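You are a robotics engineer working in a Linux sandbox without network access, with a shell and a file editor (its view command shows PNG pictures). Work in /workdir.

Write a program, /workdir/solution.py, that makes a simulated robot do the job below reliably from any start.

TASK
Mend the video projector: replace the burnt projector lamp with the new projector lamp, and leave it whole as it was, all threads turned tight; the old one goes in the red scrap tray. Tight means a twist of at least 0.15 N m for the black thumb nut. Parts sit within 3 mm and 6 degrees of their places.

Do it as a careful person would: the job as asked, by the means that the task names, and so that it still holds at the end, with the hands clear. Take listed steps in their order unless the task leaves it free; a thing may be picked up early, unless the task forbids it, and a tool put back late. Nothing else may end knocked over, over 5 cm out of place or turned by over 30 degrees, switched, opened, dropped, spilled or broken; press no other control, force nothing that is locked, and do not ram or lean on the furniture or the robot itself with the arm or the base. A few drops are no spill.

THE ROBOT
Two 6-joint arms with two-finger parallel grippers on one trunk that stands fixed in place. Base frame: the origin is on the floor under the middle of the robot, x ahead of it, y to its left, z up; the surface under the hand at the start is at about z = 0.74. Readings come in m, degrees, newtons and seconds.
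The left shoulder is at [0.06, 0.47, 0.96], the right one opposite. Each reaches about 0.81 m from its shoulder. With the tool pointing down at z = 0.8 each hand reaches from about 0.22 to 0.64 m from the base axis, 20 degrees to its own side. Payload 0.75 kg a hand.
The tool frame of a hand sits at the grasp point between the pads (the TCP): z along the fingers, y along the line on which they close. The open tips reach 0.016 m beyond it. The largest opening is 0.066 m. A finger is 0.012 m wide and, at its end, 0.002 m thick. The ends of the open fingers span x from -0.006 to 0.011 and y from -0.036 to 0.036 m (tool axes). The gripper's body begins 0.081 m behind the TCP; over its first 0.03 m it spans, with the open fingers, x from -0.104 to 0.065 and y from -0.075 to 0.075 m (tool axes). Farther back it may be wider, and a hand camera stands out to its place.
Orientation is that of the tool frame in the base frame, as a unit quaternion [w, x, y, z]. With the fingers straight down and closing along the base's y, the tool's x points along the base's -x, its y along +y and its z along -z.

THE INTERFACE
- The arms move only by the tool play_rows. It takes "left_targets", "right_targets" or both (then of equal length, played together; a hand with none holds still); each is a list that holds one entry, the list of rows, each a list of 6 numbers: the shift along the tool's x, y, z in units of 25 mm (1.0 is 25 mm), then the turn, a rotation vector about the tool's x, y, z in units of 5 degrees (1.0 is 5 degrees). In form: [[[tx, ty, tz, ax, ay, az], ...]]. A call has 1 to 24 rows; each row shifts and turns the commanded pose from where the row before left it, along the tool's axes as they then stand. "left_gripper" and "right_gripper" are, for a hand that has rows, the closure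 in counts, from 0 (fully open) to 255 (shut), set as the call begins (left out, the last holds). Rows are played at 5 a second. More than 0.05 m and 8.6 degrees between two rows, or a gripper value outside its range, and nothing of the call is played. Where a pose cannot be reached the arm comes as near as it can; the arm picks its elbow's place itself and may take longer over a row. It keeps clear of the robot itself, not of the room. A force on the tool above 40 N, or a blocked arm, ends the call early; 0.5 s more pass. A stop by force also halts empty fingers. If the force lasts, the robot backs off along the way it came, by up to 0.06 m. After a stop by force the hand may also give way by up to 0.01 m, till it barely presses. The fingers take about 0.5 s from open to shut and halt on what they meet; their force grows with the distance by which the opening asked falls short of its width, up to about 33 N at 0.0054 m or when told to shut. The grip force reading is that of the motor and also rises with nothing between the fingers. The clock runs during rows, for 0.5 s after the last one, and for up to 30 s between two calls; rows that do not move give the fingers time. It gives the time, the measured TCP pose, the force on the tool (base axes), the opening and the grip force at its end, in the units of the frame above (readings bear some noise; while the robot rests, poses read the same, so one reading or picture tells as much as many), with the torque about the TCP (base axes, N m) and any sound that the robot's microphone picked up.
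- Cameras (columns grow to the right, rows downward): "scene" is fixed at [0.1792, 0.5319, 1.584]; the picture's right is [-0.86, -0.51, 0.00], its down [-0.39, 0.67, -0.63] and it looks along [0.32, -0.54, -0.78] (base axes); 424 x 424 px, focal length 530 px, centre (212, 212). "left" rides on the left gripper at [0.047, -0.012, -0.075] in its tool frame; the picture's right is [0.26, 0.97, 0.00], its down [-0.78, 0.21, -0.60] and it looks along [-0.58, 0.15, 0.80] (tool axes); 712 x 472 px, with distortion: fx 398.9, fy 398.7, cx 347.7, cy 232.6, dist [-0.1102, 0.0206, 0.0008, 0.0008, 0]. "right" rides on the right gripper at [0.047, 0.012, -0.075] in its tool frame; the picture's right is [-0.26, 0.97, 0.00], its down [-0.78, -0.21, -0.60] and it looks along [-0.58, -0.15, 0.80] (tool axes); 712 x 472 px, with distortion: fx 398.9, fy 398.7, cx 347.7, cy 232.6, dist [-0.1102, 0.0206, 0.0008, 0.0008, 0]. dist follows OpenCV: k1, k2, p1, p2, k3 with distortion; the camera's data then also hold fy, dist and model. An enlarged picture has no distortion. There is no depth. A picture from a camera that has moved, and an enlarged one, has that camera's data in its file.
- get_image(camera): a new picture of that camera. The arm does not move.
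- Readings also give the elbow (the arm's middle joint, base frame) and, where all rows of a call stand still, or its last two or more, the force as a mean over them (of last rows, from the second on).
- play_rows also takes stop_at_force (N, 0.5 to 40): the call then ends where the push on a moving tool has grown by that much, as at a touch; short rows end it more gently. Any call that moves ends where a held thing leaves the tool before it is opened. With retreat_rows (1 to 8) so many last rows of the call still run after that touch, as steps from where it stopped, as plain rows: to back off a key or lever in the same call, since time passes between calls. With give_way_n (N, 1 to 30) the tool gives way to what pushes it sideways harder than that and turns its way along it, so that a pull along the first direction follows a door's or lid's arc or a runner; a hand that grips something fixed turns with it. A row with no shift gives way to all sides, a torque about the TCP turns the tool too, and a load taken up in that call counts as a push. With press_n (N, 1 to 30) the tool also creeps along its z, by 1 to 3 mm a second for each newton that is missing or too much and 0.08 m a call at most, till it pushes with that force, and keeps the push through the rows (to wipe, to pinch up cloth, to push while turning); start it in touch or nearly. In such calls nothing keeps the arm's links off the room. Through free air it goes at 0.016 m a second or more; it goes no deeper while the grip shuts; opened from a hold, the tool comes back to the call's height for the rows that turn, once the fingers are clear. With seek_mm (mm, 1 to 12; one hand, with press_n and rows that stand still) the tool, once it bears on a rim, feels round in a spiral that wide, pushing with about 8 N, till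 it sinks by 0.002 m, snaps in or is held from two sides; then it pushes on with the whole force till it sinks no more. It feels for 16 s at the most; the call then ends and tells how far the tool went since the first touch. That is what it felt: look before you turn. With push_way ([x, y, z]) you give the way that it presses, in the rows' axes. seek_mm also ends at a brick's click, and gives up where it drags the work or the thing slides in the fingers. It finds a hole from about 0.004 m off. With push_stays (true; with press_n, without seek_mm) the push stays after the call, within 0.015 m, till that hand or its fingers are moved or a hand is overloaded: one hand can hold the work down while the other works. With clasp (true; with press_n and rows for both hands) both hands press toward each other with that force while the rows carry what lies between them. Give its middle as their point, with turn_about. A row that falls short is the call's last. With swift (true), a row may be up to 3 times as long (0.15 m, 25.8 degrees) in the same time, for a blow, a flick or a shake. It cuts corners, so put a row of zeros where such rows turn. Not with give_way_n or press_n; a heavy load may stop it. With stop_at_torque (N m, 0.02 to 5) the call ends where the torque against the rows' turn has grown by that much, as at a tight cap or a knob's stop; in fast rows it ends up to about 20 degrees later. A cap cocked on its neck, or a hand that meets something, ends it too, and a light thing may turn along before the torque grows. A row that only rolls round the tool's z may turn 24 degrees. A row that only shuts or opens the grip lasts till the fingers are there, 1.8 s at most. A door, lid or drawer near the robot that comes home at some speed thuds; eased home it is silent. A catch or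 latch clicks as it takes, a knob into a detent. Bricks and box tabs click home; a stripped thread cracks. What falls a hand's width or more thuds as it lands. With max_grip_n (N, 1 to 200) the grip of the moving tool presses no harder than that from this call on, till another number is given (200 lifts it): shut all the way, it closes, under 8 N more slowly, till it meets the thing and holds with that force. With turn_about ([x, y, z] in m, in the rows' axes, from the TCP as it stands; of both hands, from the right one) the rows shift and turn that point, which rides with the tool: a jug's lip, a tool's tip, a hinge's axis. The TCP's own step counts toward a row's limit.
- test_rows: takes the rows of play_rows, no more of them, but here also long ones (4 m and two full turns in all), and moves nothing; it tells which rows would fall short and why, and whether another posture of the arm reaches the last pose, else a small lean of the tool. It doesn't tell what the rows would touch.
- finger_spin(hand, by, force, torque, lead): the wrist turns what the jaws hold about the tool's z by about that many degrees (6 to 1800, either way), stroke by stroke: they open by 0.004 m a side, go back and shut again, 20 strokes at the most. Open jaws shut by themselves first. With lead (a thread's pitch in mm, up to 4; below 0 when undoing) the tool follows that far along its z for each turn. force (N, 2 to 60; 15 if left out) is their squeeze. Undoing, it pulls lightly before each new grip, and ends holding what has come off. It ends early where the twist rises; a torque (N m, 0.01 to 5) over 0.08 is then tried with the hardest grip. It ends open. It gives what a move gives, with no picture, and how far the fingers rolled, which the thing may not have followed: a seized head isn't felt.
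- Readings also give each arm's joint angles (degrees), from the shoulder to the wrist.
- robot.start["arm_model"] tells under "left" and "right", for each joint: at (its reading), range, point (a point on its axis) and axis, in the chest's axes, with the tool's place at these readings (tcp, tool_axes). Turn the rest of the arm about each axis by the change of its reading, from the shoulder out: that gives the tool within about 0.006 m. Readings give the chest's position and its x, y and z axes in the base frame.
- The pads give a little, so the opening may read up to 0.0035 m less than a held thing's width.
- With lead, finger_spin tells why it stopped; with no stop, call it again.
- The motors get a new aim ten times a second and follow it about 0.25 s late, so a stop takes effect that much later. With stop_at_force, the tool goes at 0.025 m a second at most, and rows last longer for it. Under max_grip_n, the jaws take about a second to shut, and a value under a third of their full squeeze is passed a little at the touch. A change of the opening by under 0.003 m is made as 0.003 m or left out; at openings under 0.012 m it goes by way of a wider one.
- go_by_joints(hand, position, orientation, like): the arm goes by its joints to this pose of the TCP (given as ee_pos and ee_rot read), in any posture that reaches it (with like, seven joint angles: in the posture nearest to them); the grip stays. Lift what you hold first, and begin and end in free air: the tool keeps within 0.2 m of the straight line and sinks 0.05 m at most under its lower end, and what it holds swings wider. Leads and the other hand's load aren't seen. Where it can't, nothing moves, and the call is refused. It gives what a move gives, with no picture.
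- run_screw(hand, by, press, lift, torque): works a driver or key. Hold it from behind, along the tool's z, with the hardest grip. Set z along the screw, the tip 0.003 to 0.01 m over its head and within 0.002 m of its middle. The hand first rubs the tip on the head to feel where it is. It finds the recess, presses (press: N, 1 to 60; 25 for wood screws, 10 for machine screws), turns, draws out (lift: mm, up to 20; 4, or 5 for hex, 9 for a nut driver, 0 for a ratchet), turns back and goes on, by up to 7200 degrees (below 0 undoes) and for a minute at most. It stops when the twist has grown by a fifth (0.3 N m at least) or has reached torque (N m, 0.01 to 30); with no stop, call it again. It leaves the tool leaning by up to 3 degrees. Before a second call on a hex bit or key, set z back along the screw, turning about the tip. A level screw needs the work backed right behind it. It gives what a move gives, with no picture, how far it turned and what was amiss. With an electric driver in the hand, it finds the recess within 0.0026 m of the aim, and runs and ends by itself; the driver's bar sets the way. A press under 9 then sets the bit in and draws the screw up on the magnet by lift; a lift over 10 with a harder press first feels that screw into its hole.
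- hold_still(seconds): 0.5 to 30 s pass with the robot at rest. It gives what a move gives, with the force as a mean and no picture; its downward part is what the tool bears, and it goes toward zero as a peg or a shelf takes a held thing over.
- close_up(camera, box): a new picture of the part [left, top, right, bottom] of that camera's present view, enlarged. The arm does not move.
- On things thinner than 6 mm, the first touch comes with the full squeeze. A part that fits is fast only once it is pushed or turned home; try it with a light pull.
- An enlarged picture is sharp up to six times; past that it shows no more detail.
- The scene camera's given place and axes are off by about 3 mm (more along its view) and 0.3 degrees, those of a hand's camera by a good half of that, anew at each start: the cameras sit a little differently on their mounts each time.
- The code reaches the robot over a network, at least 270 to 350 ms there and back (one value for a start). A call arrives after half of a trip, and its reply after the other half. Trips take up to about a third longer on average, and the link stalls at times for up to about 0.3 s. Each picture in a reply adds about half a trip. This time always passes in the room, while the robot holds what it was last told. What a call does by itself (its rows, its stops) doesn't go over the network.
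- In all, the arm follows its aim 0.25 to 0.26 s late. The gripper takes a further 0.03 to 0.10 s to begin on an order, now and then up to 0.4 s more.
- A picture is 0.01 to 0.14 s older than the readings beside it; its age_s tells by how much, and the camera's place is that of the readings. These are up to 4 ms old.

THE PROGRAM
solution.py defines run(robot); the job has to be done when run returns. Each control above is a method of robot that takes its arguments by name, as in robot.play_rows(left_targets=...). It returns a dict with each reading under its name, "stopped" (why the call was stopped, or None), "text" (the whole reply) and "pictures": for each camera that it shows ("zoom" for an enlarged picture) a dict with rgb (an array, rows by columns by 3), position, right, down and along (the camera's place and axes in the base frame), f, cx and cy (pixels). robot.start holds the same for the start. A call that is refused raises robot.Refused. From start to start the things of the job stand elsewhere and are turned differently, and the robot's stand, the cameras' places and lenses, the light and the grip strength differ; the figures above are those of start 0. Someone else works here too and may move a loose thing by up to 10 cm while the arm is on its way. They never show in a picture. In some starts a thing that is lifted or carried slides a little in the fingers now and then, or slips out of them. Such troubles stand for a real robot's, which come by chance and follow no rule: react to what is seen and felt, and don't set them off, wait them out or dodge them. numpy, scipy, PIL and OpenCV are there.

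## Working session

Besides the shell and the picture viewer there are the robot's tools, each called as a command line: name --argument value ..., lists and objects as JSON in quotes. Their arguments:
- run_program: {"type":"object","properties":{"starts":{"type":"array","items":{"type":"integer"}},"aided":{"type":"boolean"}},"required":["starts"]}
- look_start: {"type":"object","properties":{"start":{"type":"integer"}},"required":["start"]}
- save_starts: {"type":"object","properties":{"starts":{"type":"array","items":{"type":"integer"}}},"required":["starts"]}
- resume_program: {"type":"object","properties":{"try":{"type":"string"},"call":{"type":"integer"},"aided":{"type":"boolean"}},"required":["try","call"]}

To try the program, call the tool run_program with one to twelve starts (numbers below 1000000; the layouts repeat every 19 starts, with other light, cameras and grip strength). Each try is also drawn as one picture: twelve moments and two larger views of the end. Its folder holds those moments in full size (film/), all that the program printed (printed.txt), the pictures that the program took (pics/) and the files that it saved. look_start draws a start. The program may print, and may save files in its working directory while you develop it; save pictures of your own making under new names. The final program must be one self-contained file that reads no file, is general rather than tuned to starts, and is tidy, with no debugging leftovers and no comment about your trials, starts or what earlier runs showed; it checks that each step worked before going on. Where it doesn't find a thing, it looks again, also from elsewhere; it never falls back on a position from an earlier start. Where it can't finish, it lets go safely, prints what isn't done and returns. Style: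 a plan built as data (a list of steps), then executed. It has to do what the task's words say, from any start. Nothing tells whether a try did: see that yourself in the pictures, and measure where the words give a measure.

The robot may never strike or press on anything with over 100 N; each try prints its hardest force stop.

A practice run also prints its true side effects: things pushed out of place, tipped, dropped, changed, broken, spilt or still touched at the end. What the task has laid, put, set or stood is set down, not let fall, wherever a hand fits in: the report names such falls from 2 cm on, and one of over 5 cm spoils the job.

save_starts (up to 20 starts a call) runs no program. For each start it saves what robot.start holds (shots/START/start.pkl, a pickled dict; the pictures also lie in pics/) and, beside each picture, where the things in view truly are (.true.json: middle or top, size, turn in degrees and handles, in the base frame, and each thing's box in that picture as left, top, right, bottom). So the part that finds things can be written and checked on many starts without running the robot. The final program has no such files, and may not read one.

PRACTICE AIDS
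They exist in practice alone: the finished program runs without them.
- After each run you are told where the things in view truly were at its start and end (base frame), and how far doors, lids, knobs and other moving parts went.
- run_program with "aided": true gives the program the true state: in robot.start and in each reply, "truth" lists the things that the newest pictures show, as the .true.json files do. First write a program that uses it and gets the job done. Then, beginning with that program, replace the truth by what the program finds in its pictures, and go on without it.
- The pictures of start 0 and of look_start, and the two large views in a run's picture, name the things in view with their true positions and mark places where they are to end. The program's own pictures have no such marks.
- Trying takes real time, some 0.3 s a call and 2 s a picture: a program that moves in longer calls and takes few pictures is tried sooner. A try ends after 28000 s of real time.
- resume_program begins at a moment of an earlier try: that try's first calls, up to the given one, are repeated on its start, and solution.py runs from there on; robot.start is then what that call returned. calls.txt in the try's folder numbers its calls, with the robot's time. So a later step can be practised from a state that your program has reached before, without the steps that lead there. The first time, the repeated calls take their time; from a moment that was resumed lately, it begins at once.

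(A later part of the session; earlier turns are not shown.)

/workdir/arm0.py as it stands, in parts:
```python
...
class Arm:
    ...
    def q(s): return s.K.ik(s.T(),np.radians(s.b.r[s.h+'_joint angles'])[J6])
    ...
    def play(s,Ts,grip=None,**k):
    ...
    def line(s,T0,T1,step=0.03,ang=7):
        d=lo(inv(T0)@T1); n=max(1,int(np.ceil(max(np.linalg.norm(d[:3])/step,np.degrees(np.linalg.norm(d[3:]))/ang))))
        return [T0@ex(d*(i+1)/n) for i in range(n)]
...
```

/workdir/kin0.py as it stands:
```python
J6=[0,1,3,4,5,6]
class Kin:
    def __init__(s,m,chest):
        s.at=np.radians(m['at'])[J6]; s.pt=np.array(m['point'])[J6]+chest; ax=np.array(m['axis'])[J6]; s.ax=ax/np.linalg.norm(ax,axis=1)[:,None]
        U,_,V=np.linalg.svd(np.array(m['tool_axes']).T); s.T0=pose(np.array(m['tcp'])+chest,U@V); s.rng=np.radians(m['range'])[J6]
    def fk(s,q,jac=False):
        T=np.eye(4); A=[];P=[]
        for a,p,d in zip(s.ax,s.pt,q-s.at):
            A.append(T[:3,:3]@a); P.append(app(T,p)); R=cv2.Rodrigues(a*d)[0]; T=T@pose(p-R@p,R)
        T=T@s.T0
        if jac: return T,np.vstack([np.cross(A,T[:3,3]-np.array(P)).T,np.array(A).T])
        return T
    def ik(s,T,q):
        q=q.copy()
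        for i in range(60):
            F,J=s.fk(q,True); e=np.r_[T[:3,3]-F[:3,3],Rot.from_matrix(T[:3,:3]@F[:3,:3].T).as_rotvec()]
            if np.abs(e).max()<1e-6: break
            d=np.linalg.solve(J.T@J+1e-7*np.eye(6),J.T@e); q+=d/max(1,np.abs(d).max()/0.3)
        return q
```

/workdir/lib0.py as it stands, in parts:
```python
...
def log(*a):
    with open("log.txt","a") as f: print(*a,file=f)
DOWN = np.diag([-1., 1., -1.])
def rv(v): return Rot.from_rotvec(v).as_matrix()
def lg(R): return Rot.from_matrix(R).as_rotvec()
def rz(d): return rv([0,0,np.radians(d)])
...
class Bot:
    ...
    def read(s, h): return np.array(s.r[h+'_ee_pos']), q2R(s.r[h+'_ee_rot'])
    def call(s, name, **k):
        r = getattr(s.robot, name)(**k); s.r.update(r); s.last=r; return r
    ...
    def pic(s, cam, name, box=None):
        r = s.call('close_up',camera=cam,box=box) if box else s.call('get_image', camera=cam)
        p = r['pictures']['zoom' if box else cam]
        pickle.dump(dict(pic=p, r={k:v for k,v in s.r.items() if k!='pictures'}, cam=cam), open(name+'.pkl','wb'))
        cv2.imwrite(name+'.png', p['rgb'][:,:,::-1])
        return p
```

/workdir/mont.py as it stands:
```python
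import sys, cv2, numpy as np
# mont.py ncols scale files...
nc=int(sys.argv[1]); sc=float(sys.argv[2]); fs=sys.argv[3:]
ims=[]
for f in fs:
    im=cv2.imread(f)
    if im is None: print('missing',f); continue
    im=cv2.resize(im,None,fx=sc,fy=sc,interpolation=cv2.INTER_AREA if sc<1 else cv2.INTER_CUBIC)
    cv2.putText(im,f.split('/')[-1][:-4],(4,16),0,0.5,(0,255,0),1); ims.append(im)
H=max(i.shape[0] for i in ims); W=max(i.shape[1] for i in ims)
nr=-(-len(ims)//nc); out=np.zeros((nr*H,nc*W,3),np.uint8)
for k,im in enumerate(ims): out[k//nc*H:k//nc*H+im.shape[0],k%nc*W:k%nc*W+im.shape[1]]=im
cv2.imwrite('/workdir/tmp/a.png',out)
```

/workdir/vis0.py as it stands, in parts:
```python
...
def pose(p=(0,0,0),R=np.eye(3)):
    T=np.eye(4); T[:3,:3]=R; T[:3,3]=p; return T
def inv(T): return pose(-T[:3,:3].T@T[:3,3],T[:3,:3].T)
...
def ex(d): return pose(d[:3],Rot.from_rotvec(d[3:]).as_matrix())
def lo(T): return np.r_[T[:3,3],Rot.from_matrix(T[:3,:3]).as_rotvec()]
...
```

```bash
cd /workdir; cat runs/007_start3/log.txt | cut -c1-260;  python3 mont.py 3 0.7 runs/007_start3/a1.png runs/007_start3/b?.png
```

```text
t=2.2 right to [ 0.447 -0.191  0.9  ] err [-5.  -4.2 -5. ] [-0.7  1.1 -0.4] F [-5.9, -3.7, -0.2] w 0.0381 up [0.33 0.39 0.25 0.21 0.2  0.35] dn [-0.26 -0.87 -0.45 -0.25 -0.38 -0.59]
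t=5.4 right to [ 0.447 -0.191  0.885] err [2.2 0.8 0.5] [-0.1 -0.3 -0.1] F [1.4, -0.4, 2.1] w 0.0381 up [0.31 0.23 0.6  0.21 0.2  0.17] dn [-0.26 -0.87 -0.45 -0.08 -0.4  -0.59]
t=6.5 right to [ 0.447 -0.191  0.885] err [-0.6  1.4 -1.8] [-0.2 -0.1  0.4] F [5.6, 4.3, -2.6] w 0.0381 up [0.26 0.23 0.56 0.35 0.25 0.17] dn [-0.39 -1.   -0.45 -0.08 -0.28 -0.52]
t=7.6 right to [ 0.447 -0.191  0.885] err [-1.9  0.8 -1.2] [-0.1  0.5  0. ] F [-0.5, 0.7, -3.2] w 0.0381 up [ 0.26  0.23  0.57  0.19 -0.04  0.15] dn [-0.47 -1.15 -0.38 -0.08 -0.28 -0.52]
t=8.7 right to [ 0.447 -0.191  0.885] err [ 0.3 -0.6 -0.7] [ 0.1  0.3 -0.2] F [5.3, 4.9, -1.1] w 0.0381 up [ 0.26  0.23  0.63  0.19 -0.04  0.17] dn [-0.33 -1.25 -0.38 -0.29 -0.36 -0.48]
t=9.8 right to [ 0.447 -0.191  0.885] err [ 1.  -1.5 -0.5] [-0.4  0.   0. ] F [5.0, 3.8, -1.5] w 0.0381 up [ 0.33  0.23  0.77  0.19 -0.04  0.17] dn [-0.33 -1.37 -0.38 -0.08 -0.54 -0.48]
t=10.8 right to [ 0.447 -0.191  0.885] err [0.3 0.  0.2] [-0.2 -0.   0.1] F [5.5, 3.1, -1.8] w 0.0381 up [ 0.29  0.23  0.92  0.33 -0.04  0.16] dn [-0.33 -1.44 -0.38 -0.08 -0.69 -0.49]
t=12.6 right to [ 0.447 -0.191  0.87 ] err [-0.5  1.4 -1.9] [ 0.4 -0.1  0.2] F [0.5, 0.7, 1.9] w 0.0381 up [ 0.29  0.21  0.69  0.15 -0.04  0.16] dn [-0.38 -1.44 -0.38 -0.1  -0.29 -0.33]
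t=13.7 right to [ 0.447 -0.191  0.87 ] err [-0.1  0.  -0.5] [ 0.1 -0.   0.3] F [0.0, 0.2, -3.6] w 0.0381 up [0.29 0.2  0.69 0.15 0.05 0.37] dn [-0.38 -1.45 -0.44 -0.13 -0.29 -0.33]
 t=13.7 [ 0.4469 -0.191   0.8695] F [0.0, 0.2, -3.6] M [0.06, -0.05, 0.06] w 0.0381 g 0.0 q6 158.5 ['taken']
shut t=16.1 [ 0.4479 -0.1912  0.8709] F [1.9, 1.7, -0.1] M [-0.08, 0.07, 0.06] w 0.0238 g 22.3 q6 158.5 []
half t=18.5 [ 0.448  -0.1912  0.8714] F [-0.4, 1.8, -1.2] M [0.04, -0.04, -0.1] w 0.0238 g 22.2 q6 -0.2 []
undo t=20.8 [ 0.4479 -0.1913  0.872 ] F [-1.1, 1.0, 1.1] M [-0.09, 0.04, -0.11] w 0.0235 g 21.8 q6 -160.3 []
open t=22.4 [ 0.4492 -0.1909  0.8736] F [0.9, 1.0, -2.4] M [0.03, 0.02, -0.06] w 0.0337 g 0.0 q6 -160.9 []
back t=26.7 [ 0.4509 -0.1906  0.8764] F [1.0, 2.4, -1.1] M [0.01, 0.02, 0.08] w 0.0337 g 0.1 q6 158.3 []
shut t=28.6 [ 0.4493 -0.1888  0.8766] F [0.7, 2.2, -0.6] M [0.12, 0.1, 0.06] w 0.0231 g 23.3 q6 158.9 []
half t=30.9 [ 0.4458 -0.1927  0.8768] F [-2.3, -1.5, 1.7] M [-0.18, 0.28, -0.14] w 0.0224 g 20.1 q6 -0.4 []
undo t=33.2 [ 0.4508 -0.1904  0.8772] F [0.7, 2.3, -1.0] M [0.02, 0.1, -0.07] w 0.0224 g 19.9 q6 -160.3 []
open t=34.9 [ 0.45   -0.1916  0.8771] F [-1.8, -1.7, -2.1] M [0.06, -0.01, -0.07] w 0.0334 g 0.2 q6 -160.9 []
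back t=39.3 [ 0.4511 -0.1911  0.8782] F [1.6, 0.9, -1.0] M [-0.05, -0.01, 0.09] w 0.0334 g 0.1 q6 158.1 []
shut t=41.1 [ 0.4496 -0.1888  0.8783] F [0.1, 2.5, 0.0] M [0.14, 0.24, 0.07] w 0.0222 g 22.3 q6 158.8 []
half t=43.4 [ 0.4464 -0.1924  0.8784] F [-5.7, -2.0, 0.5] M [0.0, 0.0, -0.07] w 0.0222 g 21.7 q6 -0.2 []
undo t=45.7 [ 0.4502 -0.1909  0.8789] F [2.1, 2.5, -3.6] M [-0.01, 0.07, -0.11] w 0.0222 g 22.3 q6 -160.0 []
open t=47.4 [ 0.4493 -0.1916  0.8791] F [-2.4, 0.2, -2.7] M [0.09, -0.05, -0.06] w 0.0332 g 0.0 q6 -160.7 []
back t=51.7 [ 0.451  -0.1912  0.8802] F [1.1, 1.1, -0.9] M [-0.02, -0.05, 0.08] w 0.0332 g 0.1 q6 158.1 []
shut t=53.6 [ 0.4492 -0.1894  0.8801] F [1.7, 1.3, -0.3] M [0.14, 0.12, 0.09] w 0.0222 g 22.6 q6 158.5 []
half t=55.9 [ 0.4465 -0.1922  0.8805] F [-4.9, -1.5, 2.8] M [-0.09, 0.02, -0.07] w 0.0222 g 22.2 q6 -0.2 []
undo t=58.2 [ 0.4504 -0.1909  0.8812] F [-3.1, 0.1, -7.0] M [0.0, -0.12, -0.08] w 0.0222 g 22.4 q6 -160.3 []
open t=59.9 [ 0.4512 -0.1912  0.8816] F [2.9, 1.3, -0.3] M [-0.02, 0.09, 0.01] w 0.0332 g 0.0 q6 -161.0 []
back t=64.2 [ 0.452  -0.191   0.8821] F [2.8, 2.9, -1.0] M [0.01, 0.05, 0.02] w 0.0332 g 0.0 q6 158.5 []
shut t=66.1 [ 0.4495 -0.1888  0.8823] F [2.9, 2.1, -0.1] M [0.05, 0.08, 0.09] w 0.0222 g 22.4 q6 158.9 []
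half t=68.5 [ 0.4465 -0.1924  0.8824] F [-0.9, -0.4, 4.3] M [-0.18, 0.28, -0.09] w 0.0222 g 22.0 q6 -0.5 []
undo t=71.0 [ 0.4504 -0.1907  0.8829] F [1.4, 2.6, -2.5] M [-0.01, 0.07, -0.1] w 0.0222 g 22.3 q6 -160.1 []
open t=72.7 [ 0.4504 -0.1916  0.883 ] F [-1.9, -1.2, -1.3] M [0.02, 0.01, -0.09] w 0.0332 g 0.2 q6 -160.9 []
back t=77.0 [ 0.4508 -0.1918  0.8838] F [1.0, 0.6, -0.5] M [-0.01, 0.03, 0.06] w 0.0332 g 0.0 q6 158.2 []
```

View /workdir/tmp/a.png

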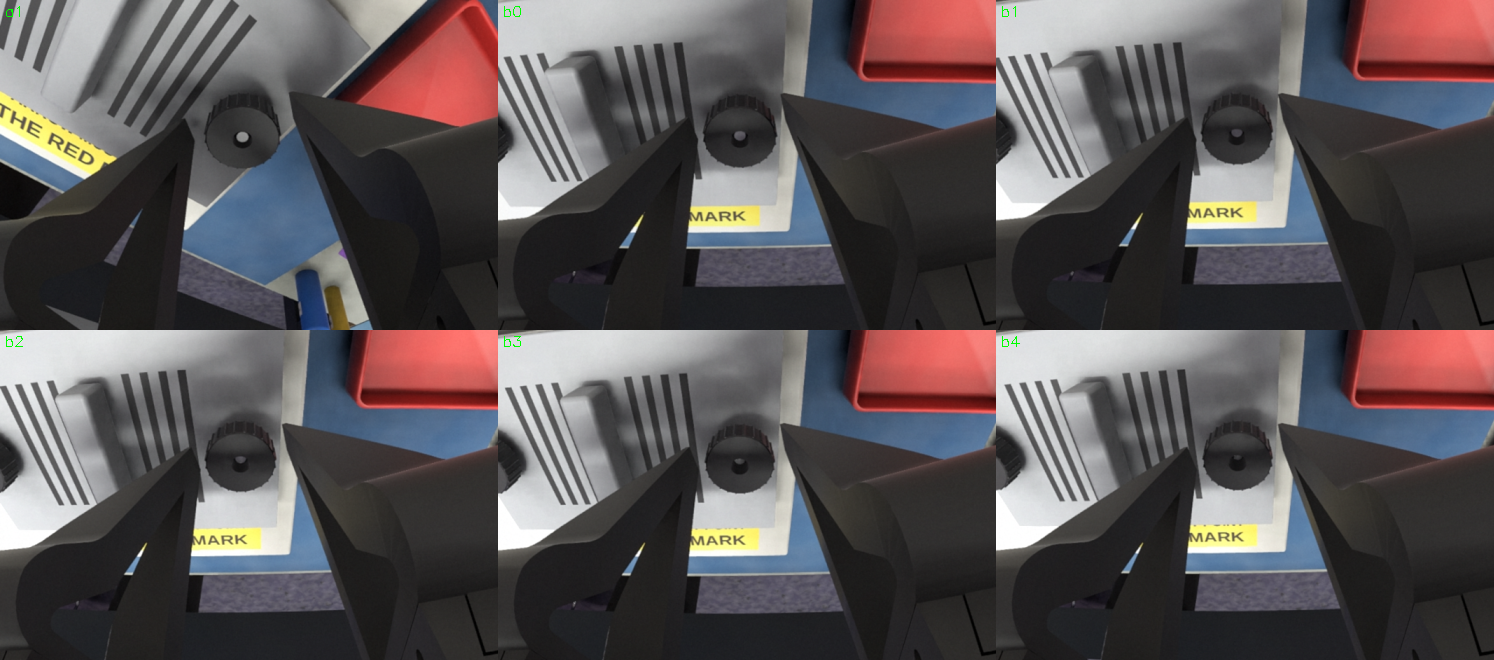

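```bash
cd /workdir; cat > e1.py <<'EOF'
def run(robot):
    b=Bot(robot); h='right'; A=Arm(b,h); K=A.K
    S=np.array([1,1,-1,1,1,1.])
    def rec(tag,q0):
        T=K.fk(q0); log(tag,f"{b.r['time_s']:5.1f}",np.round(np.degrees(q0-A.q()),2),np.round((A.T()[:3,3]-T[:3,3])*1e3,1),b.r[h+'_force'])
    for P in ([0.30,-0.3,0.9],[0.447,-0.191,0.92],[0.447,-0.05,0.92]):
        T=pose(P,DOWN); A.play(A.line(A.Tc,T)); q0=K.ik(T,A.q()); log('pose',P,np.round(np.degrees(q0),1))
        for mode,seq in (('fast',[2,2,2,0]),('slow',[2,2,2,1.4,0.9,0.6,0.4,0.3,0.2,0.15,0.1,0.05,0])):
            for sg in (1,-1):
                for rep in range(3):
                    A.play([K.fk(q0-sg*S*np.radians(a)) for a in seq]); rec(f'{mode}{sg:+d}',q0)
    r=b.call('go_by_joints',hand=h,position=P,orientation=[0,0,1,0]); rec('gbj',q0)
    A.play([K.fk(q0-sg*S*np.radians(a)) for a in seq]); rec(f'{mode}{sg:+d}',q0)
    b.call('hold_still',seconds=30); rec('held',q0)
    b.call('hold_still',seconds=30); rec('held',q0)
EOF
cat lib0.py vis0.py kin0.py arm0.py e1.py > solution.py
```

```text
(no output)
```

run_program --starts '[3]'

```text
start 3: the program ran to its end; ended at 168 s after 43 calls; force stops 0; side effects: none; picture: runs/008_start3/film.png
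truly, at the start (base frame, m): new projector lamp middle [0.457, 0.156, 0.786], turned -14.0 degrees; grey lamp cover middle [0.447, -0.135, 0.848], turned -90.0 degrees; black thumb nut middle [0.447, -0.079, 0.858], turned -90.0 degrees; black thumb nut middle [0.447, -0.191, 0.858], turned -90.0 degrees; red scrap tray top [0.497, -0.325, 0.756], turned 90.0 degrees; video projector middle [0.439, -0.08, 0.807], turned -90.0 degrees; red scrap tray middle [0.497, -0.325, 0.766], turned -90.0 degrees; green polish jar middle [0.272, 0.262, 0.769], turned -90.0 degrees; blue screen spray middle [0.272, -0.44, 0.795], turned -90.0 degrees; red screen brush middle [0.268, 0.322, 0.785], turned -90.0 degrees; blue job board middle [0.507, -0.09, 0.746], turned -90.0 degrees; yellow swab tube middle [0.268, -0.498, 0.78], turned -90.0 degrees; purple screen cloth middle [0.413, -0.5, 0.759], its own corners [[0.345, -0.41, 0.759], [0.418, -0.492, 0.741], [0.466, -0.546, 0.741], [0.441, -0.397, 0.74]], 24% lying open; projector leaflet middle [0.682, -0.09, 0.885], turned -90.0 degrees; orange dust blower middle [0.582, -0.455, 0.792], turned -90.0 degrees
truly, at the end (base frame, m): new projector lamp middle [0.457, 0.156, 0.786], turned -14.0 degrees; grey lamp cover middle [0.447, -0.135, 0.848], turned -90.0 degrees; black thumb nut middle [0.447, -0.079, 0.858], turned -90.0 degrees; black thumb nut middle [0.447, -0.191, 0.858], turned -90.0 degrees; red scrap tray top [0.497, -0.325, 0.756], turned 90.0 degrees; video projector middle [0.439, -0.08, 0.807], turned -90.0 degrees; blue job board middle [0.507, -0.09, 0.746], turned -90.0 degrees; projector leaflet middle [0.682, -0.09, 0.885], turned -90.0 degrees; red scrap tray middle [0.497, -0.325, 0.766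], turned -90.0 degrees; green polish jar middle [0.272, 0.262, 0.769], turned -90.0 degrees; red screen brush middle [0.268, 0.322, 0.785], turned -90.0 degrees; screen care caddy middle [0.452, 0.335, 0.755], turned -90.0 degrees; orange dust blower middle [0.582, -0.455, 0.792], turned -90.0 degrees
```

```bash
cd /workdir; cat runs/008_start3/log.txt | cut -c1-260
```

```text
pose [0.3, -0.3, 0.9] [ 35.3  -3.3 126.2   0.   57.1  35.3]
fast+1   3.9 [ 0.12  0.65 -0.8   0.35  0.37  0.27] [-1.6 -3.1 -0.2] [-2.7, -4.0, -1.7]
fast+1   5.6 [ 0.11  0.54 -0.72  0.46  0.33  0.2 ] [-1.2 -3.2 -0.4] [-3.4, -3.5, -0.7]
fast+1   7.3 [ 0.13  0.58 -0.52  0.46  0.08 -0.12] [-0.8 -3.   0.7] [-3.0, -4.0, -1.0]
fast-1   9.0 [-0.1  -0.54  0.74 -0.38 -0.26 -0.12] [1.7 3.2 0.5] [3.8, 3.1, -0.5]
fast-1  10.7 [-0.08 -0.24  0.37 -0.3  -0.09  0.08] [0.7 2.1 0.4] [3.3, 2.7, -1.1]
fast-1  12.3 [-0.25 -0.7   0.41 -0.27  0.17 -0.1 ] [ 0.8  3.1 -1.8] [4.1, 3.1, -0.4]
slow+1  15.8 [ 0.37  0.55 -0.77  0.16  0.41  0.06] [-1.  -3.6 -0.6] [-3.2, -2.9, -0.3]
slow+1  19.3 [ 0.25  0.71 -0.9   0.31  0.56  0.3 ] [-1.2 -3.5 -0.3] [-3.5, -2.7, -1.1]
slow+1  22.9 [ 0.37  0.85 -0.89  0.01  0.46  0.36] [-1.5 -3.4  0.4] [-2.4, -2.7, 0.0]
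slow-1  26.4 [-0.51 -0.39  0.42 -0.   -0.02 -0.4 ] [ 0.2  3.4 -0.2] [3.9, 3.3, -1.6]
slow-1  29.9 [-0.54 -0.29  0.27 -0.    0.02 -0.65] [-0.4  3.1 -0.3] [2.8, 3.6, -0.1]
slow-1  33.3 [-0.38 -0.44  0.42 -0.    0.02 -0.26] [ 0.7  2.9 -0.4] [2.3, 3.7, -0.4]
pose [0.447, -0.191, 0.92] [35.8 26.8 78.9  0.  74.3 35.7]
fast+1  37.3 [ 0.27  0.3  -0.47  0.1   0.11  0.47] [ 0.1 -3.1  0.1] [-6.4, -4.7, -1.0]
fast+1  39.0 [ 0.13  0.41 -0.44  0.33  0.08  0.27] [ 0.  -2.7  1.2] [-5.6, -4.7, -1.1]
fast+1  40.7 [ 0.31  0.33 -0.31  0.   -0.02  0.54] [ 0.4 -2.9  1.2] [-6.3, -4.9, -0.6]
fast-1  42.4 [-0.31 -1.21  0.75  0.06 -0.44 -0.44] [-0.4  2.7 -6.3] [6.5, 4.5, -1.2]
fast-1  44.3 [-0.25 -1.05  0.76  0.03 -0.45 -0.37] [ 0.   2.4 -4.9] [6.8, 5.2, 0.3]
fast-1  46.0 [-0.26 -1.42  1.23 -0.11 -0.73 -0.35] [ 0.5  3.5 -5.7] [6.9, 4.7, -0.4]
slow+1  49.5 [ 0.28  0.42 -0.61  0.07  0.29  0.15] [ 0.1 -3.1  0.4] [-5.0, -4.2, -0.1]
slow+1  53.0 [ 0.12  0.44 -0.59  0.43  0.13  0.12] [-0.3 -3.2  0.7] [-6.1, -4.5, -1.8]
slow+1  56.5 [ 0.17  0.39 -0.38  0.36 -0.11 -0.04] [-0.1 -3.3  1.3] [-5.0, -4.7, -1.0]
slow-1  60.0 [-0.4  -1.17  0.65 -0.13 -0.24 -0.24] [-1.   3.9 -6.5] [6.6, 5.1, -0.9]
slow-1  63.5 [-0.38 -1.22  0.56 -0.11 -0.25 -0.58] [-1.3  3.4 -7.4] [5.0, 4.9, 0.3]
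slow-1  67.0 [-0.37 -1.16  0.55 -0.13 -0.15 -0.44] [-1.   3.6 -6.9] [5.1, 4.8, -1.3]
pose [0.447, -0.05, 0.92] [47.3 51.5 34.8  0.  93.8 47.3]
fast+1  70.8 [-0.   -1.03  1.6   0.32 -0.75  0.13] [ 1.9  0.5 -1.9] [-5.3, -6.4, -1.2]
fast+1  72.5 [-0.05 -1.16  1.95  0.56 -1.05  0.45] [ 2.1  0.2 -1.4] [-8.7, -8.9, -2.0]
fast+1  74.3 [ 0.2  -1.34  2.35  0.39 -1.43  0.69] [ 3.4 -1.3 -1.1] [-9.5, -9.0, -2.1]
fast-1  76.1 [ 0.04 -3.34  3.8  -0.07 -2.08 -0.31] [  1.4   1.3 -13.6] [8.8, 9.8, 0.2]
fast-1  77.8 [ 0.   -3.41  4.04  0.02 -2.01 -0.34] [  2.    2.  -13.1] [9.8, 10.8, 0.6]
fast-1  79.5 [-0.04 -3.7   4.6   0.18 -2.44 -0.26] [  2.    1.9 -13.1] [7.4, 7.5, -0.3]
slow+1  83.0 [ 0.28 -0.87  1.46  0.39 -1.18  0.19] [ 2.9 -2.9 -1. ] [-7.6, -8.8, -2.0]
slow+1  86.6 [ 0.31 -0.75  0.56  0.48  0.    0.34] [ 4.3 -2.3 -4.5] [5.7, 6.2, 1.4]
slow+1  90.1 [ 0.33 -0.4   0.68  0.4  -0.54  0.36] [ 3.4 -3.2 -0.4] [-7.4, -9.1, -2.2]
slow-1  93.6 [-0.21 -1.84  1.05 -0.22 -0.5  -0.22] [ -2.    2.  -12.9] [8.6, 10.6, 0.0]
slow-1  97.1 [-0.45 -1.88  1.26  0.01 -0.92 -0.45] [ -3.8   2.5 -12.2] [-0.2, -0.2, -2.5]
slow-1 100.7 [-0.42 -2.09  1.67  0.09 -1.21 -0.3 ] [ -3.3   2.2 -12.1] [2.9, 3.7, -1.1]
gbj 101.8 [-0.39 -2.18  0.37  0.06 -0.3  -0.27] [ -3.9   1.2 -19.8] [8.5, 9.0, 1.4]
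slow-1 105.4 [-0.36 -2.26  0.39 -0.21 -0.8  -0.37] [ -5.5   0.3 -20.4] [-5.6, -4.1, -2.6]
held 136.3 [-0.08 -2.01  1.   -0.16 -0.85 -0.32] [ -2.   -0.1 -14.8] [-0.1, -0.2, 0.5]
held 167.3 [-0.03 -2.01  1.12 -0.08 -0.89 -0.26] [ -1.2  -0.5 -14.2] [0.5, -0.1, -0.3]
```

```bash
cd /workdir; cat > arm0.py <<'EOF'
class Arm:
    def __init__(s,b,h):
        s.b=b; s.h=h; s.K=Kin(MODEL[h] if 'arm_model' not in b.robot.start else b.robot.start['arm_model'][h],np.array([0,0,0.96])); s.Tc=s.T()
        s.off=np.zeros(6); s.RE=np.eye(3); s.DP=np.zeros(3)
    def T(s): return pose(*s.b.read(s.h))
    def q(s): return s.K.ik(s.T(),np.radians(s.b.r[s.h+'_joint angles'])[J6])
    def toread(s,T): return pose(T[:3,3]-s.DP,s.RE.T@T[:3,:3])
    def true(s): T=s.T(); return pose(T[:3,3]+s.DP,s.RE@T[:3,:3])
    def aim(s,Tt): T=s.toread(Tt); return pose(T[:3,3]+s.off[:3],rv(s.off[3:])@T[:3,:3])
    def learn(s,Tt,g=1.0):
        T=s.true(); s.err=np.r_[Tt[:3,3]-T[:3,3],lg(Tt[:3,:3]@T[:3,:3].T)]; s.off+=g*s.err
    def play(s,Ts,grip=None,**k):
        rows=[]
        for T in Ts:
            d=lo(inv(s.Tc)@T); rows.append([*(d[:3]/0.025),*(np.degrees(d[3:])/5)]); s.Tc=T
        if grip is not None: k[s.h+'_gripper']=grip
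        for i in range(0,len(rows),24):
            r=s.b.call('play_rows',**{s.h+'_targets':[np.round(rows[i:i+24],6).tolist()]},**k)
            if r['stopped']: log('STOP',r['stopped']); break
        return r
    def line(s,T0,T1,step=0.03,ang=7):
        d=lo(inv(T0)@T1); n=max(1,int(np.ceil(max(np.linalg.norm(d[:3])/step,np.degrees(np.linalg.norm(d[3:]))/ang))))
        return [T0@ex(d*(i+1)/n) for i in range(n)]
    def go(s,Tt,step=0.03,**k):
        r=s.play(s.line(s.Tc,s.aim(Tt),step),**k); s.learn(Tt,0); s.st('go'); return r
    def settle(s,Tt,tol=0.0008,n=4,**k):
        for i in range(n):
            T=s.aim(Tt); U=pose([0,0,0.014])@T
            s.play(s.line(s.Tc,U)+[U]+s.line(U,T,0.004),**k); s.learn(Tt)
            log('settle',np.round(s.err[:3]*1e3,1),np.round(np.degrees(s.err[3:]),1))
            if np.linalg.norm(s.err[:3])<tol: break
    def roll(s,deg,shift=(0,0,0),grip=None,pre=0,**k):
        n=int(np.ceil(abs(deg)/23)); T0=s.Tc
        return s.play([T0]*pre+[pose(np.array(shift)*min(1,(i+1)/2))@T0@pose(R=rz(deg*(i+1)/n)) for i in range(n)],grip=grip,**k)
    def grip(s,c,n=3,**k): return s.play([s.Tc]*n,grip=c,**k)
    def st(s,tag=''):
        r=s.b.r; h=s.h; log(tag,f"t={r['time_s']:.1f}",np.round(s.true()[:3,3],4),'F',r[h+'_force'],'M',r[h+'_moment'],'w',r[h+'_grip_width'],'g',r[h+'_grasp_force'],'q6',r[h+'_joint angles'][6],[l for l in s.b.last['text'].split('\n') if not l.startswith(('left','right','chest','time','taken'))])
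EOF
cat > e1.py <<'EOF'
def undo(b,A,N,tag):
    h=A.h
    A.go(pose([*N,0.91],DOWN),grip=110)
    A.roll(160-b.r[h+'_joint angles'][6]); R=A.true()[:3,:3]; yaw=np.degrees(lg(DOWN.T@R))[2]; R=DOWN@rz(yaw)
    A.settle(pose([*N,0.885],R)); A.go(pose([*N,0.870],R),step=0.004)
    z=0.870
    for i in range(16):
        A.grip(255,max_grip_n=25); z0=A.true()[2,3]
        A.roll(-320,(0,0,0.006)); A.st(f'undo{i}')
        if A.true()[2,3]-z0>0.003 and i>1:
            b.pic(h,f'{tag}{i}')
            A.play(A.line(A.Tc,pose([0,0,0.008])@A.Tc,0.004)); A.st('pull')
            if A.true()[2,3]-z0>0.008: break
            A.play(A.line(A.Tc,pose([0,0,-0.008])@A.Tc,0.004))
        z+=0.0009
        A.play([pose([0,0,-0.005])@A.Tc]*2,grip=125)
        A.roll(320); e=np.r_[N,z]-A.true()[:3,3]; A.st('back'); A.play([pose(e)@A.Tc])
    A.play(A.line(A.Tc,pose([0,0,0.008])@A.Tc,0.004)); b.pic(h,tag+'held')
    A.play(A.line(A.Tc,pose([0,0,0.03])@A.Tc)); A.roll(36-b.r[h+'_joint angles'][6])
def put(b,A,P,R,grip=110):
    A.go(pose([*P[:2],A.true()[2,3]],R)); A.settle(pose([*P[:2],P[2]+0.015],R),0.002,2); A.go(pose([*P[:2],P[2]-0.002],R),0.004); A.grip(grip); A.go(pose([*P[:2],P[2]+0.05],R)); A.go(pose([*P[:2],0.93],R))
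def run(robot):
    b=Bot(robot); h='right'; A=Arm(b,h)
    A.RE=rv(np.radians([-1.95,-1.4,-1.85])); A.DP=np.array([1.7,-1.0,-1.4])*1e-3
    undo(b,A,[0.447,-0.191],'n'); put(b,A,[0.37,-0.30,0.771],DOWN)
    undo(b,A,[0.447,-0.079],'m'); put(b,A,[0.31,-0.30,0.771],DOWN)
    A.settle(pose([0.447,-0.135,0.90],DOWN),grip=110); b.pic(h,'c0')
EOF
cat lib0.py vis0.py kin0.py arm0.py e1.py > solution.py
```

```text
(no output)
```

run_program --starts '[3]'

```text
start 3: the program crashed; ended at 13 s after 7 calls; force stops 0; side effects: pj nut1 is still touched; picture: runs/009_start3/film.png
truly, at the start (base frame, m): new projector lamp middle [0.457, 0.156, 0.786], turned -14.0 degrees; grey lamp cover middle [0.447, -0.135, 0.848], turned -90.0 degrees; black thumb nut middle [0.447, -0.079, 0.858], turned -90.0 degrees; black thumb nut middle [0.447, -0.191, 0.858], turned -90.0 degrees; red scrap tray top [0.497, -0.325, 0.756], turned 90.0 degrees; video projector middle [0.439, -0.08, 0.807], turned -90.0 degrees; red scrap tray middle [0.497, -0.325, 0.766], turned -90.0 degrees; green polish jar middle [0.272, 0.262, 0.769], turned -90.0 degrees; blue screen spray middle [0.272, -0.44, 0.795], turned -90.0 degrees; red screen brush middle [0.268, 0.322, 0.785], turned -90.0 degrees; blue job board middle [0.507, -0.09, 0.746], turned -90.0 degrees; yellow swab tube middle [0.268, -0.498, 0.78], turned -90.0 degrees; purple screen cloth middle [0.413, -0.5, 0.759], its own corners [[0.345, -0.41, 0.759], [0.418, -0.492, 0.741], [0.466, -0.546, 0.741], [0.441, -0.397, 0.74]], 24% lying open; projector leaflet middle [0.682, -0.09, 0.885], turned -90.0 degrees; orange dust blower middle [0.582, -0.455, 0.792], turned -90.0 degrees
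truly, at the end (base frame, m): new projector lamp middle [0.457, 0.156, 0.786], turned -14.0 degrees; grey lamp cover middle [0.447, -0.135, 0.848], turned -90.0 degrees; black thumb nut middle [0.447, -0.079, 0.858], turned -90.0 degrees; black thumb nut middle [0.447, -0.191, 0.858], turned -90.0 degrees; red scrap tray top [0.497, -0.325, 0.756], turned 90.0 degrees; video projector middle [0.439, -0.08, 0.807], turned -90.0 degrees; blue job board middle [0.507, -0.09, 0.746], turned -90.0 degrees; red scrap tray middle [0.497, -0.325, 0.766], turned -90.0 degrees; projector leaflet middle [0.682, -0.09, 0.885], turned -90.0 degrees; orange dust blower middle [0.582, -0.455, 0.792], turned -90.0 degrees; blue screen spray middle [0.272, -0.44, 0.795], turned -90.0 degrees; purple screen cloth middle [0.413, -0.5, 0.759], its own corners [[0.345, -0.41, 0.759], [0.418, -0.492, 0.741], [0.466, -0.546, 0.741], [0.441, -0.397, 0.74]], 24% lying open; green polish jar middle [0.272, 0.262, 0.769], turned -90.0 degrees; yellow swab tube middle [0.268, -0.498, 0.78], turned -90.0 degrees; red screen brush middle [0.268, 0.322, 0.785], turned -90.0 degrees
Traceback (most recent call last):
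  File "solution.py", line 191, in run
    undo(b,A,[0.447,-0.191],'n'); put(b,A,[0.37,-0.30,0.771],DOWN)
    ~~~~^^^^^^^^^^^^^^^^^^^^^^^^
  File "solution.py", line 175, in undo
    A.roll(-320,(0,0,0.006)); A.st(f'undo{i}')
    ~~~~~~^^^^^^^^^^^^^^^^^^
  File "solution.py", line 163, in roll
    return s.play([T0]*pre+[pose(np.array(shift)*min(1,(i+1)/2))@T0@pose(R=rz(deg*(i+1)/n)) for i in range(n)],grip=grip,**k)
           ~~~~~~^^^^^^^^^^^^^^^^^^^^^^^^^^^^^^^^^^^^^^^^^^^^^^^^^^^^^^^^^^^^^^^^^^^^^^^^^^^^^^^^^^^^^^^^^^^^^^^^^^^^^^^^^^^^
  File "solution.py", line 147, in play
    r=s.b.call('play_rows',**{s.h+'_targets':[np.round(rows[i:i+24],6).tolist()]},**k)
  File "solution.py", line 18, in call
    r = getattr(s.robot, name)(**k); s.r.update(r); s.last=r; return r
Refused: row 1 steps farther than a row can; nothing moved
```

```bash
cd /workdir; grep -v back runs/009_start3/log.txt | cut -c1-200; ls runs/009_start3; tail -2 runs/009_start3/calls.txt
```

```text
go t=2.2 [ 0.443  -0.1908  0.9111] F [-5.7, -3.5, -0.5] M [-0.06, 0.03, -0.05] w 0.0381 g 0.1 q6 32.8 []
settle [-1.2 -3.4 -6. ] [-0.1  0.5 -0.3]
settle [ 0.2 -0.7  0.1] [-0.1  0.2  0.1]
go t=10.1 [ 0.4474 -0.1907  0.8699] F [0.9, 1.2, 2.5] M [-0.03, 0.07, -0.07] w 0.0381 g 0.1 q6 158.4 []
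calls.txt
film
film.png
log.txt
pics
printed.txt
solution.py
5 10.1 s play_rows
6 12.0 s play_rows
```

```bash
cd /workdir; python3 - <<'EOF'
s=open('arm0.py').read()
s=s.replace("return s.play([T0]*pre+[pose(np.array(shift)*min(1,(i+1)/2))@T0@pose(R=rz(deg*(i+1)/n)) for i in range(n)],grip=grip,**k)","return s.play([T0]*pre+[pose(shift)@T0@pose(R=rz(deg*i/n)) for i in range(0 if np.any(shift) else 1,n+1)],grip=grip,**k)")
open('arm0.py','w').write(s)
EOF
cat lib0.py vis0.py kin0.py arm0.py e1.py > solution.py
```

```text
(no output)
```

run_program --starts '[3]'

```text
start 3: the program ran to its end; ended at 346 s after 157 calls; force stops 1, the hardest at 52 N; side effects: none; picture: runs/010_start3/film.png
truly, at the start (base frame, m): new projector lamp middle [0.457, 0.156, 0.786], turned -14.0 degrees; grey lamp cover middle [0.447, -0.135, 0.848], turned -90.0 degrees; black thumb nut middle [0.447, -0.079, 0.858], turned -90.0 degrees; black thumb nut middle [0.447, -0.191, 0.858], turned -90.0 degrees; red scrap tray top [0.497, -0.325, 0.756], turned 90.0 degrees; video projector middle [0.439, -0.08, 0.807], turned -90.0 degrees; red scrap tray middle [0.497, -0.325, 0.766], turned -90.0 degrees; green polish jar middle [0.272, 0.262, 0.769], turned -90.0 degrees; blue screen spray middle [0.272, -0.44, 0.795], turned -90.0 degrees; red screen brush middle [0.268, 0.322, 0.785], turned -90.0 degrees; blue job board middle [0.507, -0.09, 0.746], turned -90.0 degrees; yellow swab tube middle [0.268, -0.498, 0.78], turned -90.0 degrees; purple screen cloth middle [0.413, -0.5, 0.759], its own corners [[0.345, -0.41, 0.759], [0.418, -0.492, 0.741], [0.466, -0.546, 0.741], [0.441, -0.397, 0.74]], 24% lying open; projector leaflet middle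 [0.682, -0.09, 0.885], turned -90.0 degrees; orange dust blower middle [0.582, -0.455, 0.792], turned -90.0 degrees
truly, at the end (base frame, m): new projector lamp middle [0.457, 0.156, 0.786], turned -14.0 degrees; grey lamp cover middle [0.435, -0.15, 0.848], turned -94.0 degrees; black thumb nut middle [0.438, -0.093, 0.859], turned -143.0 degrees; black thumb nut middle [0.43, -0.205, 0.864], turned -158.0 degrees; red scrap tray top [0.497, -0.325, 0.756], turned 90.0 degrees; video projector middle [0.43, -0.094, 0.807], turned -94.0 degrees; blue job board middle [0.507, -0.09, 0.746], turned -90.0 degrees; red scrap tray middle [0.497, -0.325, 0.766], turned -90.0 degrees; projector leaflet middle [0.682, -0.09, 0.885], turned -90.0 degrees; green polish jar middle [0.272, 0.262, 0.769], turned -90.0 degrees; orange dust blower middle [0.582, -0.455, 0.792], turned -90.0 degrees; red screen brush middle [0.268, 0.322, 0.785], turned -90.0 degrees; purple screen cloth middle [0.413, -0.5, 0.759], its own corners [[0.345, -0.41, 0.759], [0.418, -0.492, 0.741], [0.466, -0.546, 0.741], [0.441, -0.397, 0.74]], 24% lying open
```

```bash
cd /workdir; d=$(ls -d runs/* | tail -1); grep -v back $d/log.txt | cut -c1-200; ls $d; tail -2 $d/calls.txt
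```

```text
go t=2.2 [ 0.443  -0.1908  0.9111] F [-5.7, -3.5, -0.5] M [-0.06, 0.03, -0.05] w 0.0381 g 0.1 q6 32.8 []
settle [-1.2 -3.4 -6. ] [-0.1  0.5 -0.3]
settle [ 0.2 -0.7  0.1] [-0.1  0.2  0.1]
go t=10.1 [ 0.4474 -0.1907  0.8699] F [0.9, 1.2, 2.5] M [-0.03, 0.07, -0.07] w 0.0381 g 0.1 q6 158.4 []
undo0 t=15.9 [ 0.4464 -0.1915  0.87  ] F [1.4, 3.2, 1.6] M [-0.15, -0.18, -0.08] w 0.0222 g 24.7 q6 -161.1 []
undo1 t=27.9 [ 0.444  -0.1922  0.8702] F [0.3, 0.6, 0.1] M [-0.13, -0.14, -0.09] w 0.0224 g 21.7 q6 -161.1 []
undo2 t=39.9 [ 0.445  -0.192   0.8707] F [2.9, 3.3, -1.6] M [-0.14, -0.04, -0.08] w 0.0222 g 22.2 q6 -161.2 []
undo3 t=51.8 [ 0.4458 -0.1918  0.8731] F [1.6, 1.7, -2.2] M [-0.11, -0.17, -0.09] w 0.0222 g 22.1 q6 -161.2 []
undo4 t=63.8 [ 0.4472 -0.1915  0.8766] F [-3.4, -0.3, -5.7] M [0.0, -0.16, -0.08] w 0.0222 g 22.6 q6 -161.0 []
undo5 t=75.7 [ 0.4485 -0.1913  0.8771] F [0.7, 1.8, -6.2] M [-0.11, 0.03, -0.07] w 0.0222 g 22.1 q6 -160.9 []
undo6 t=87.9 [ 0.4474 -0.1919  0.8763] F [1.5, 1.6, -2.0] M [0.02, -0.09, -0.06] w 0.0222 g 22.4 q6 -160.7 []
undo7 t=99.8 [ 0.4466 -0.1915  0.8781] F [1.6, 0.8, -0.1] M [-0.04, 0.03, -0.03] w 0.0224 g 22.4 q6 -160.6 []
undo8 t=112.3 [ 0.4474 -0.1915  0.8782] F [4.3, 3.9, -2.0] M [-0.02, -0.01, -0.05] w 0.0224 g 22.9 q6 -160.8 []
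undo9 t=124.4 [ 0.4458 -0.1918  0.8802] F [1.6, 2.1, -2.5] M [0.02, -0.11, -0.04] w 0.0224 g 21.8 q6 -160.6 []
pull t=126.5 [ 0.4436 -0.1932  0.8831] F [-1.1, 0.6, -3.8] M [0.06, 0.0, -0.07] w 0.0224 g 21.8 q6 -160.9 []
STOP stopped in row 7 (right hand): the held thing left the tool; the commanded pose is now the measured one
undo10 t=138.7 [ 0.4317 -0.1821  0.8802] F [-4.9, -2.4, -0.3] M [0.09, -0.04, 0.01] w 0.0 g 10.5 q6 43.9 ['stopped in row 7 (right hand): the held thing left the tool; the commanded pose is now the me
undo11 t=149.4 [ 0.4188 -0.1896  0.8818] F [-10.5, 1.7, 5.6] M [-0.05, 0.11, -0.03] w 0.0 g 6.7 q6 -146.5 []
undo12 t=162.0 [ 0.449  -0.1909  0.8814] F [1.3, 3.6, -0.7] M [0.05, -0.03, -0.11] w 0.0 g 4.8 q6 -146.3 []
undo13 t=174.3 [ 0.4417 -0.1716  0.8856] F [0.0, 0.3, 0.2] M [0.04, 0.09, -0.07] w 0.0 g 25.8 q6 -143.0 []
undo14 t=186.4 [ 0.4414 -0.2001  0.8772] F [0.6, -0.2, -2.8] M [-0.06, -0.06, -0.08] w 0.0222 g 22.6 q6 -145.4 []
undo15 t=198.7 [ 0.4469 -0.1918  0.8903] F [-1.6, -0.6, -1.3] M [-0.03, 0.01, -0.05] w 0.0 g 5.0 q6 -145.4 []
go t=212.0 [ 0.3333 -0.2692  0.9073] F [4.6, 2.3, -0.8] M [0.0, 0.02, 0.1] w 0.0341 g 0.0 q6 46.7 []
settle [ 39.8 -32.2  -0.9] [ 0.1 -1.7 16.8]
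settle [14.7  7.1  1. ] [ 0.3 -0.8 -0.7]
go t=219.3 [ 0.3649 -0.3062  0.7666] F [-7.0, -1.1, 7.9] M [-0.11, -0.03, 0.01] w 0.0341 g 0.2 q6 21.6 []
go t=222.9 [ 0.366  -0.3075  0.8105] F [-0.6, -0.5, -2.9] M [0.01, -0.05, 0.08] w 0.0372 g 0.1 q6 21.9 []
go t=224.6 [ 0.371  -0.3059  0.9189] F [-0.6, 0.3, -2.5] M [0.08, -0.01, 0.05] w 0.0372 g 0.0 q6 23.0 []
go t=227.1 [ 0.5086 -0.1191  0.8977] F [-9.1, -7.4, -1.3] M [0.02, 0.01, 0.06] w 0.0372 g 0.0 q6 35.3 []
settle [-63.9  37.9  10.1] [ 0.5 -0.5  0.4]
settle [-11.4 -15.4  11.4] [ 1.2 -0.7 -0.3]
settle [ 1.3 -2.8 -2.7] [-0.1  0.6 -0.2]
settle [ 3.3 -3.  -2.9] [-0.2  0.1 -0.1]
go t=240.0 [ 0.4436 -0.0776  0.8749] F [3.2, 3.6, 1.0] M [-0.02, 0.04, -0.02] w 0.0372 g 0.1 q6 166.8 []
STOP stopped in row 5 (right hand): the held thing left the tool; the commanded pose is now the measured one
undo0 t=246.1 [ 0.4373 -0.0746  0.876 ] F [0.1, 0.5, 0.3] M [-0.03, 0.04, 0.04] w 0.0 g 0.1 q6 81.4 ['stopped in row 5 (right hand): the held thing left the tool; the commanded pose is now the measure
STOP stopped in row 7 (right hand): the held thing left the tool; the commanded pose is now the measured one
undo1 t=255.2 [ 0.4325 -0.0736  0.8719] F [-0.1, 3.7, 1.5] M [-0.07, 0.04, -0.02] w 0.0 g 0.6 q6 50.4 ['stopped in row 7 (right hand): the held thing left the tool; the commanded pose is now the measu
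undo2 t=265.8 [ 0.419  -0.0818  0.8706] F [-7.8, -1.8, 2.3] M [0.05, 0.03, -0.15] w 0.0 g 23.0 q6 -145.5 []
undo3 t=278.3 [ 0.4522 -0.0829  0.8767] F [-0.1, -0.1, -0.3] M [-0.04, -0.02, -0.09] w 0.0 g 0.0 q6 -146.2 []
pull t=280.4 [ 0.451  -0.0841  0.8788] F [-4.5, -2.8, -3.6] M [0.07, -0.13, -0.05] w 0.0 g 0.1 q6 -146.3 []
undo4 t=294.1 [ 0.444  -0.0592  0.878 ] F [0.2, -0.2, 0.1] M [0.0, 0.03, -0.08] w 0.0 g 5.4 q6 -143.0 []
pull t=296.2 [ 0.4429 -0.0602  0.881 ] F [-5.0, -3.9, -1.8] M [0.05, -0.07, -0.07] w 0.0 g 5.6 q6 -143.3 []
undo5 t=310.1 [ 0.4341 -0.0759  0.8721] F [7.7, 7.0, -1.0] M [-0.06, 0.0, -0.01] w 0.0 g 6.1 q6 -144.2 []
pull t=312.2 [ 0.4329 -0.0786  0.8758] F [-0.4, 0.1, -3.3] M [0.0, -0.07, -0.09] w 0.0 g 6.8 q6 -144.7 []
go t=320.7 [ 0.2215 -0.2152  0.9347] F [3.3, 4.5, -0.3] M [0.0, 0.02, 0.04] w 0.0 g 6.8 q6 60.4 []
settle [ 94.6 -86.  -21.3] [-2.  -0.5  8.9]
settle [47.2 28.9  4.8] [-0.  -0.9 -0.3]
go t=330.2 [ 0.3004 -0.3243  0.7666] F [-17.1, -6.0, 24.2] M [0.0, 0.0, -0.06] w 0.0 g 6.5 q6 23.0 []
STOP stopped in row 1 (right hand): the force on the tool passed its limit at 52 N (the readings are from after the stop); the commanded pose is now the measured one
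go t=332.7 [ 0.3021 -0.338   0.8138] F [-1.5, -1.3, -2.2] M [0.05, -0.02, 0.06] w 0.0198 g 0.1 q6 23.2 ['stops so far: 1, the hardest at 52 N']
go t=334.5 [ 0.3145 -0.3343  0.921 ] F [-0.9, 0.1, -3.6] M [0.08, -0.01, 0.07] w 0.0198 g 0.1 q6 23.6 ['stops so far: 1, the hardest at 52 N']
settle [-60.2 103.   23.3] [ 2.1 -2.8 -0.8]
settle [-52.9 -12.5   3.4] [0.9 0.1 0.5]
settle [  0.  -22.5   4.7] [ 0.7 -0.4  0. ]
settle [10.3 -3.8 -3.4] [0.1 0.1 0.1]
c0.pkl
c0.png
calls.txt
film
film.png
log.txt
m3.pkl
m3.png
m4.pkl
m4.png
m5.pkl
m5.png
mheld.pkl
mheld.png
n9.pkl
n9.png
nheld.pkl
nheld.png
pics
printed.txt
solution.py
156 345.2 s play_rows
157 345.6 s get_image
```

```bash
cd /workdir; d=runs/010_start3; grep back $d/log.txt | head -10 | cut -c1-100;  python3 mont.py 2 1 $d/n9.png $d/c0.png
```

```text
back t=20.9 [ 0.4459 -0.1926  0.867 ] F [-1.2, 0.0, 0.4] M [0.01, -0.09, 0.06] w 0.0332 g 0.1 q6 157
back t=33.0 [ 0.4473 -0.1904  0.8692] F [2.8, 3.2, -0.2] M [0.02, 0.02, 0.08] w 0.0334 g 0.1 q6 157.
back t=44.9 [ 0.4461 -0.1919  0.8709] F [1.9, 1.2, -0.5] M [-0.04, 0.05, 0.09] w 0.0332 g 0.1 q6 157
back t=56.8 [ 0.4456 -0.1918  0.8735] F [-2.0, 0.1, -1.4] M [-0.01, -0.05, 0.06] w 0.0332 g 0.0 q6 1
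back t=68.9 [ 0.4484 -0.1909  0.877 ] F [-1.2, -0.9, -0.1] M [0.0, -0.02, 0.02] w 0.0332 g 0.1 q6 15
back t=80.8 [ 0.4485 -0.1919  0.8758] F [2.3, -0.2, 0.6] M [-0.02, 0.03, 0.06] w 0.0332 g 0.1 q6 157
back t=92.9 [ 0.4463 -0.1916  0.8757] F [-0.6, 0.0, 0.5] M [0.01, -0.03, 0.05] w 0.0332 g 0.1 q6 157
back t=105.3 [ 0.4481 -0.19    0.878 ] F [4.0, 2.7, 0.8] M [-0.09, 0.05, 0.06] w 0.0334 g 0.0 q6 157
back t=117.3 [ 0.4463 -0.1921  0.876 ] F [1.1, 0.3, -0.4] M [0.04, -0.01, 0.05] w 0.0334 g 0.0 q6 15
back t=132.7 [ 0.4477 -0.1897  0.8822] F [2.3, 1.4, 0.1] M [0.01, 0.05, 0.04] w 0.0334 g 0.1 q6 157.
```

View /workdir/tmp/a.png

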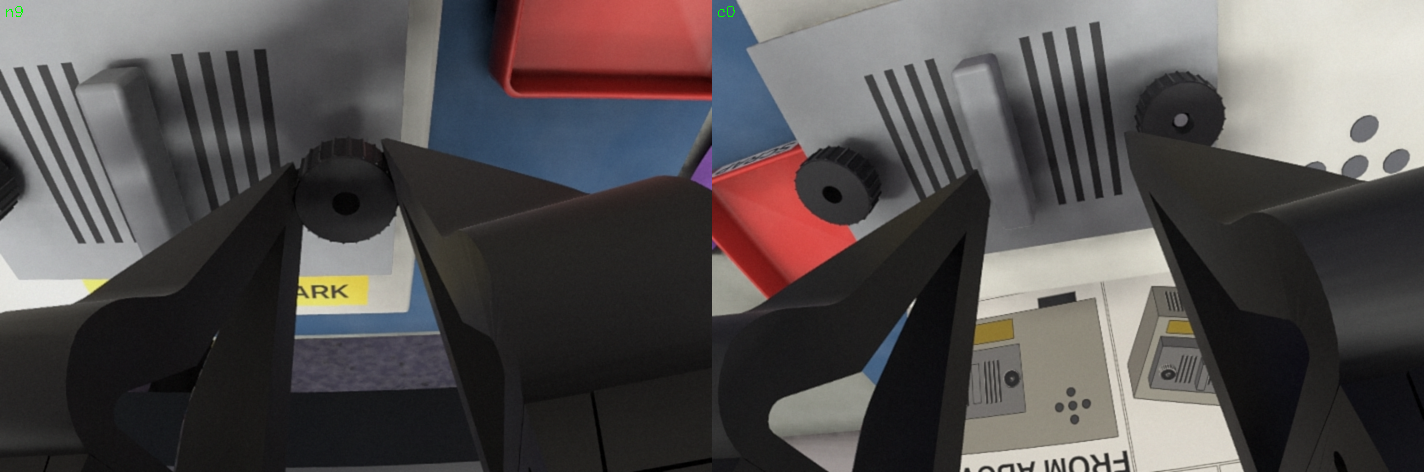

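```bash
cd /workdir; cat > tmp/t.py <<'EOF'
import sys; sys.path.insert(0,'/workdir')
from vis0 import *; import pickle
ims=[]
for f,box in (('runs/003_start3/a3.pkl',None),('runs/003_start3/a5.pkl',None),('runs/010_start3/n9.pkl',None),('runs/003_start3/a4.pkl',None)):
    d=pickle.load(open(f,'rb')); im=d['pic']['rgb'][:,:,::-1]
    im=(255*(im/255.)**0.5).astype(np.uint8); print(d['r']['right_grip_width'])
    for x in range(0,712,50): cv2.putText(im,str(x),(x,10),0,0.3,(0,0,255)); cv2.line(im,(x,0),(x,5),(0,0,255))
    for y in range(0,472,50): cv2.putText(im,str(y),(0,y),0,0.3,(0,0,255))
    ims.append(im)
cv2.imwrite('tmp/a.png',np.vstack([np.hstack(ims[:2]),np.hstack(ims[2:])]))
EOF
python3 tmp/t.py
```

```text
0.066
0.033
0.0224
0.0
```

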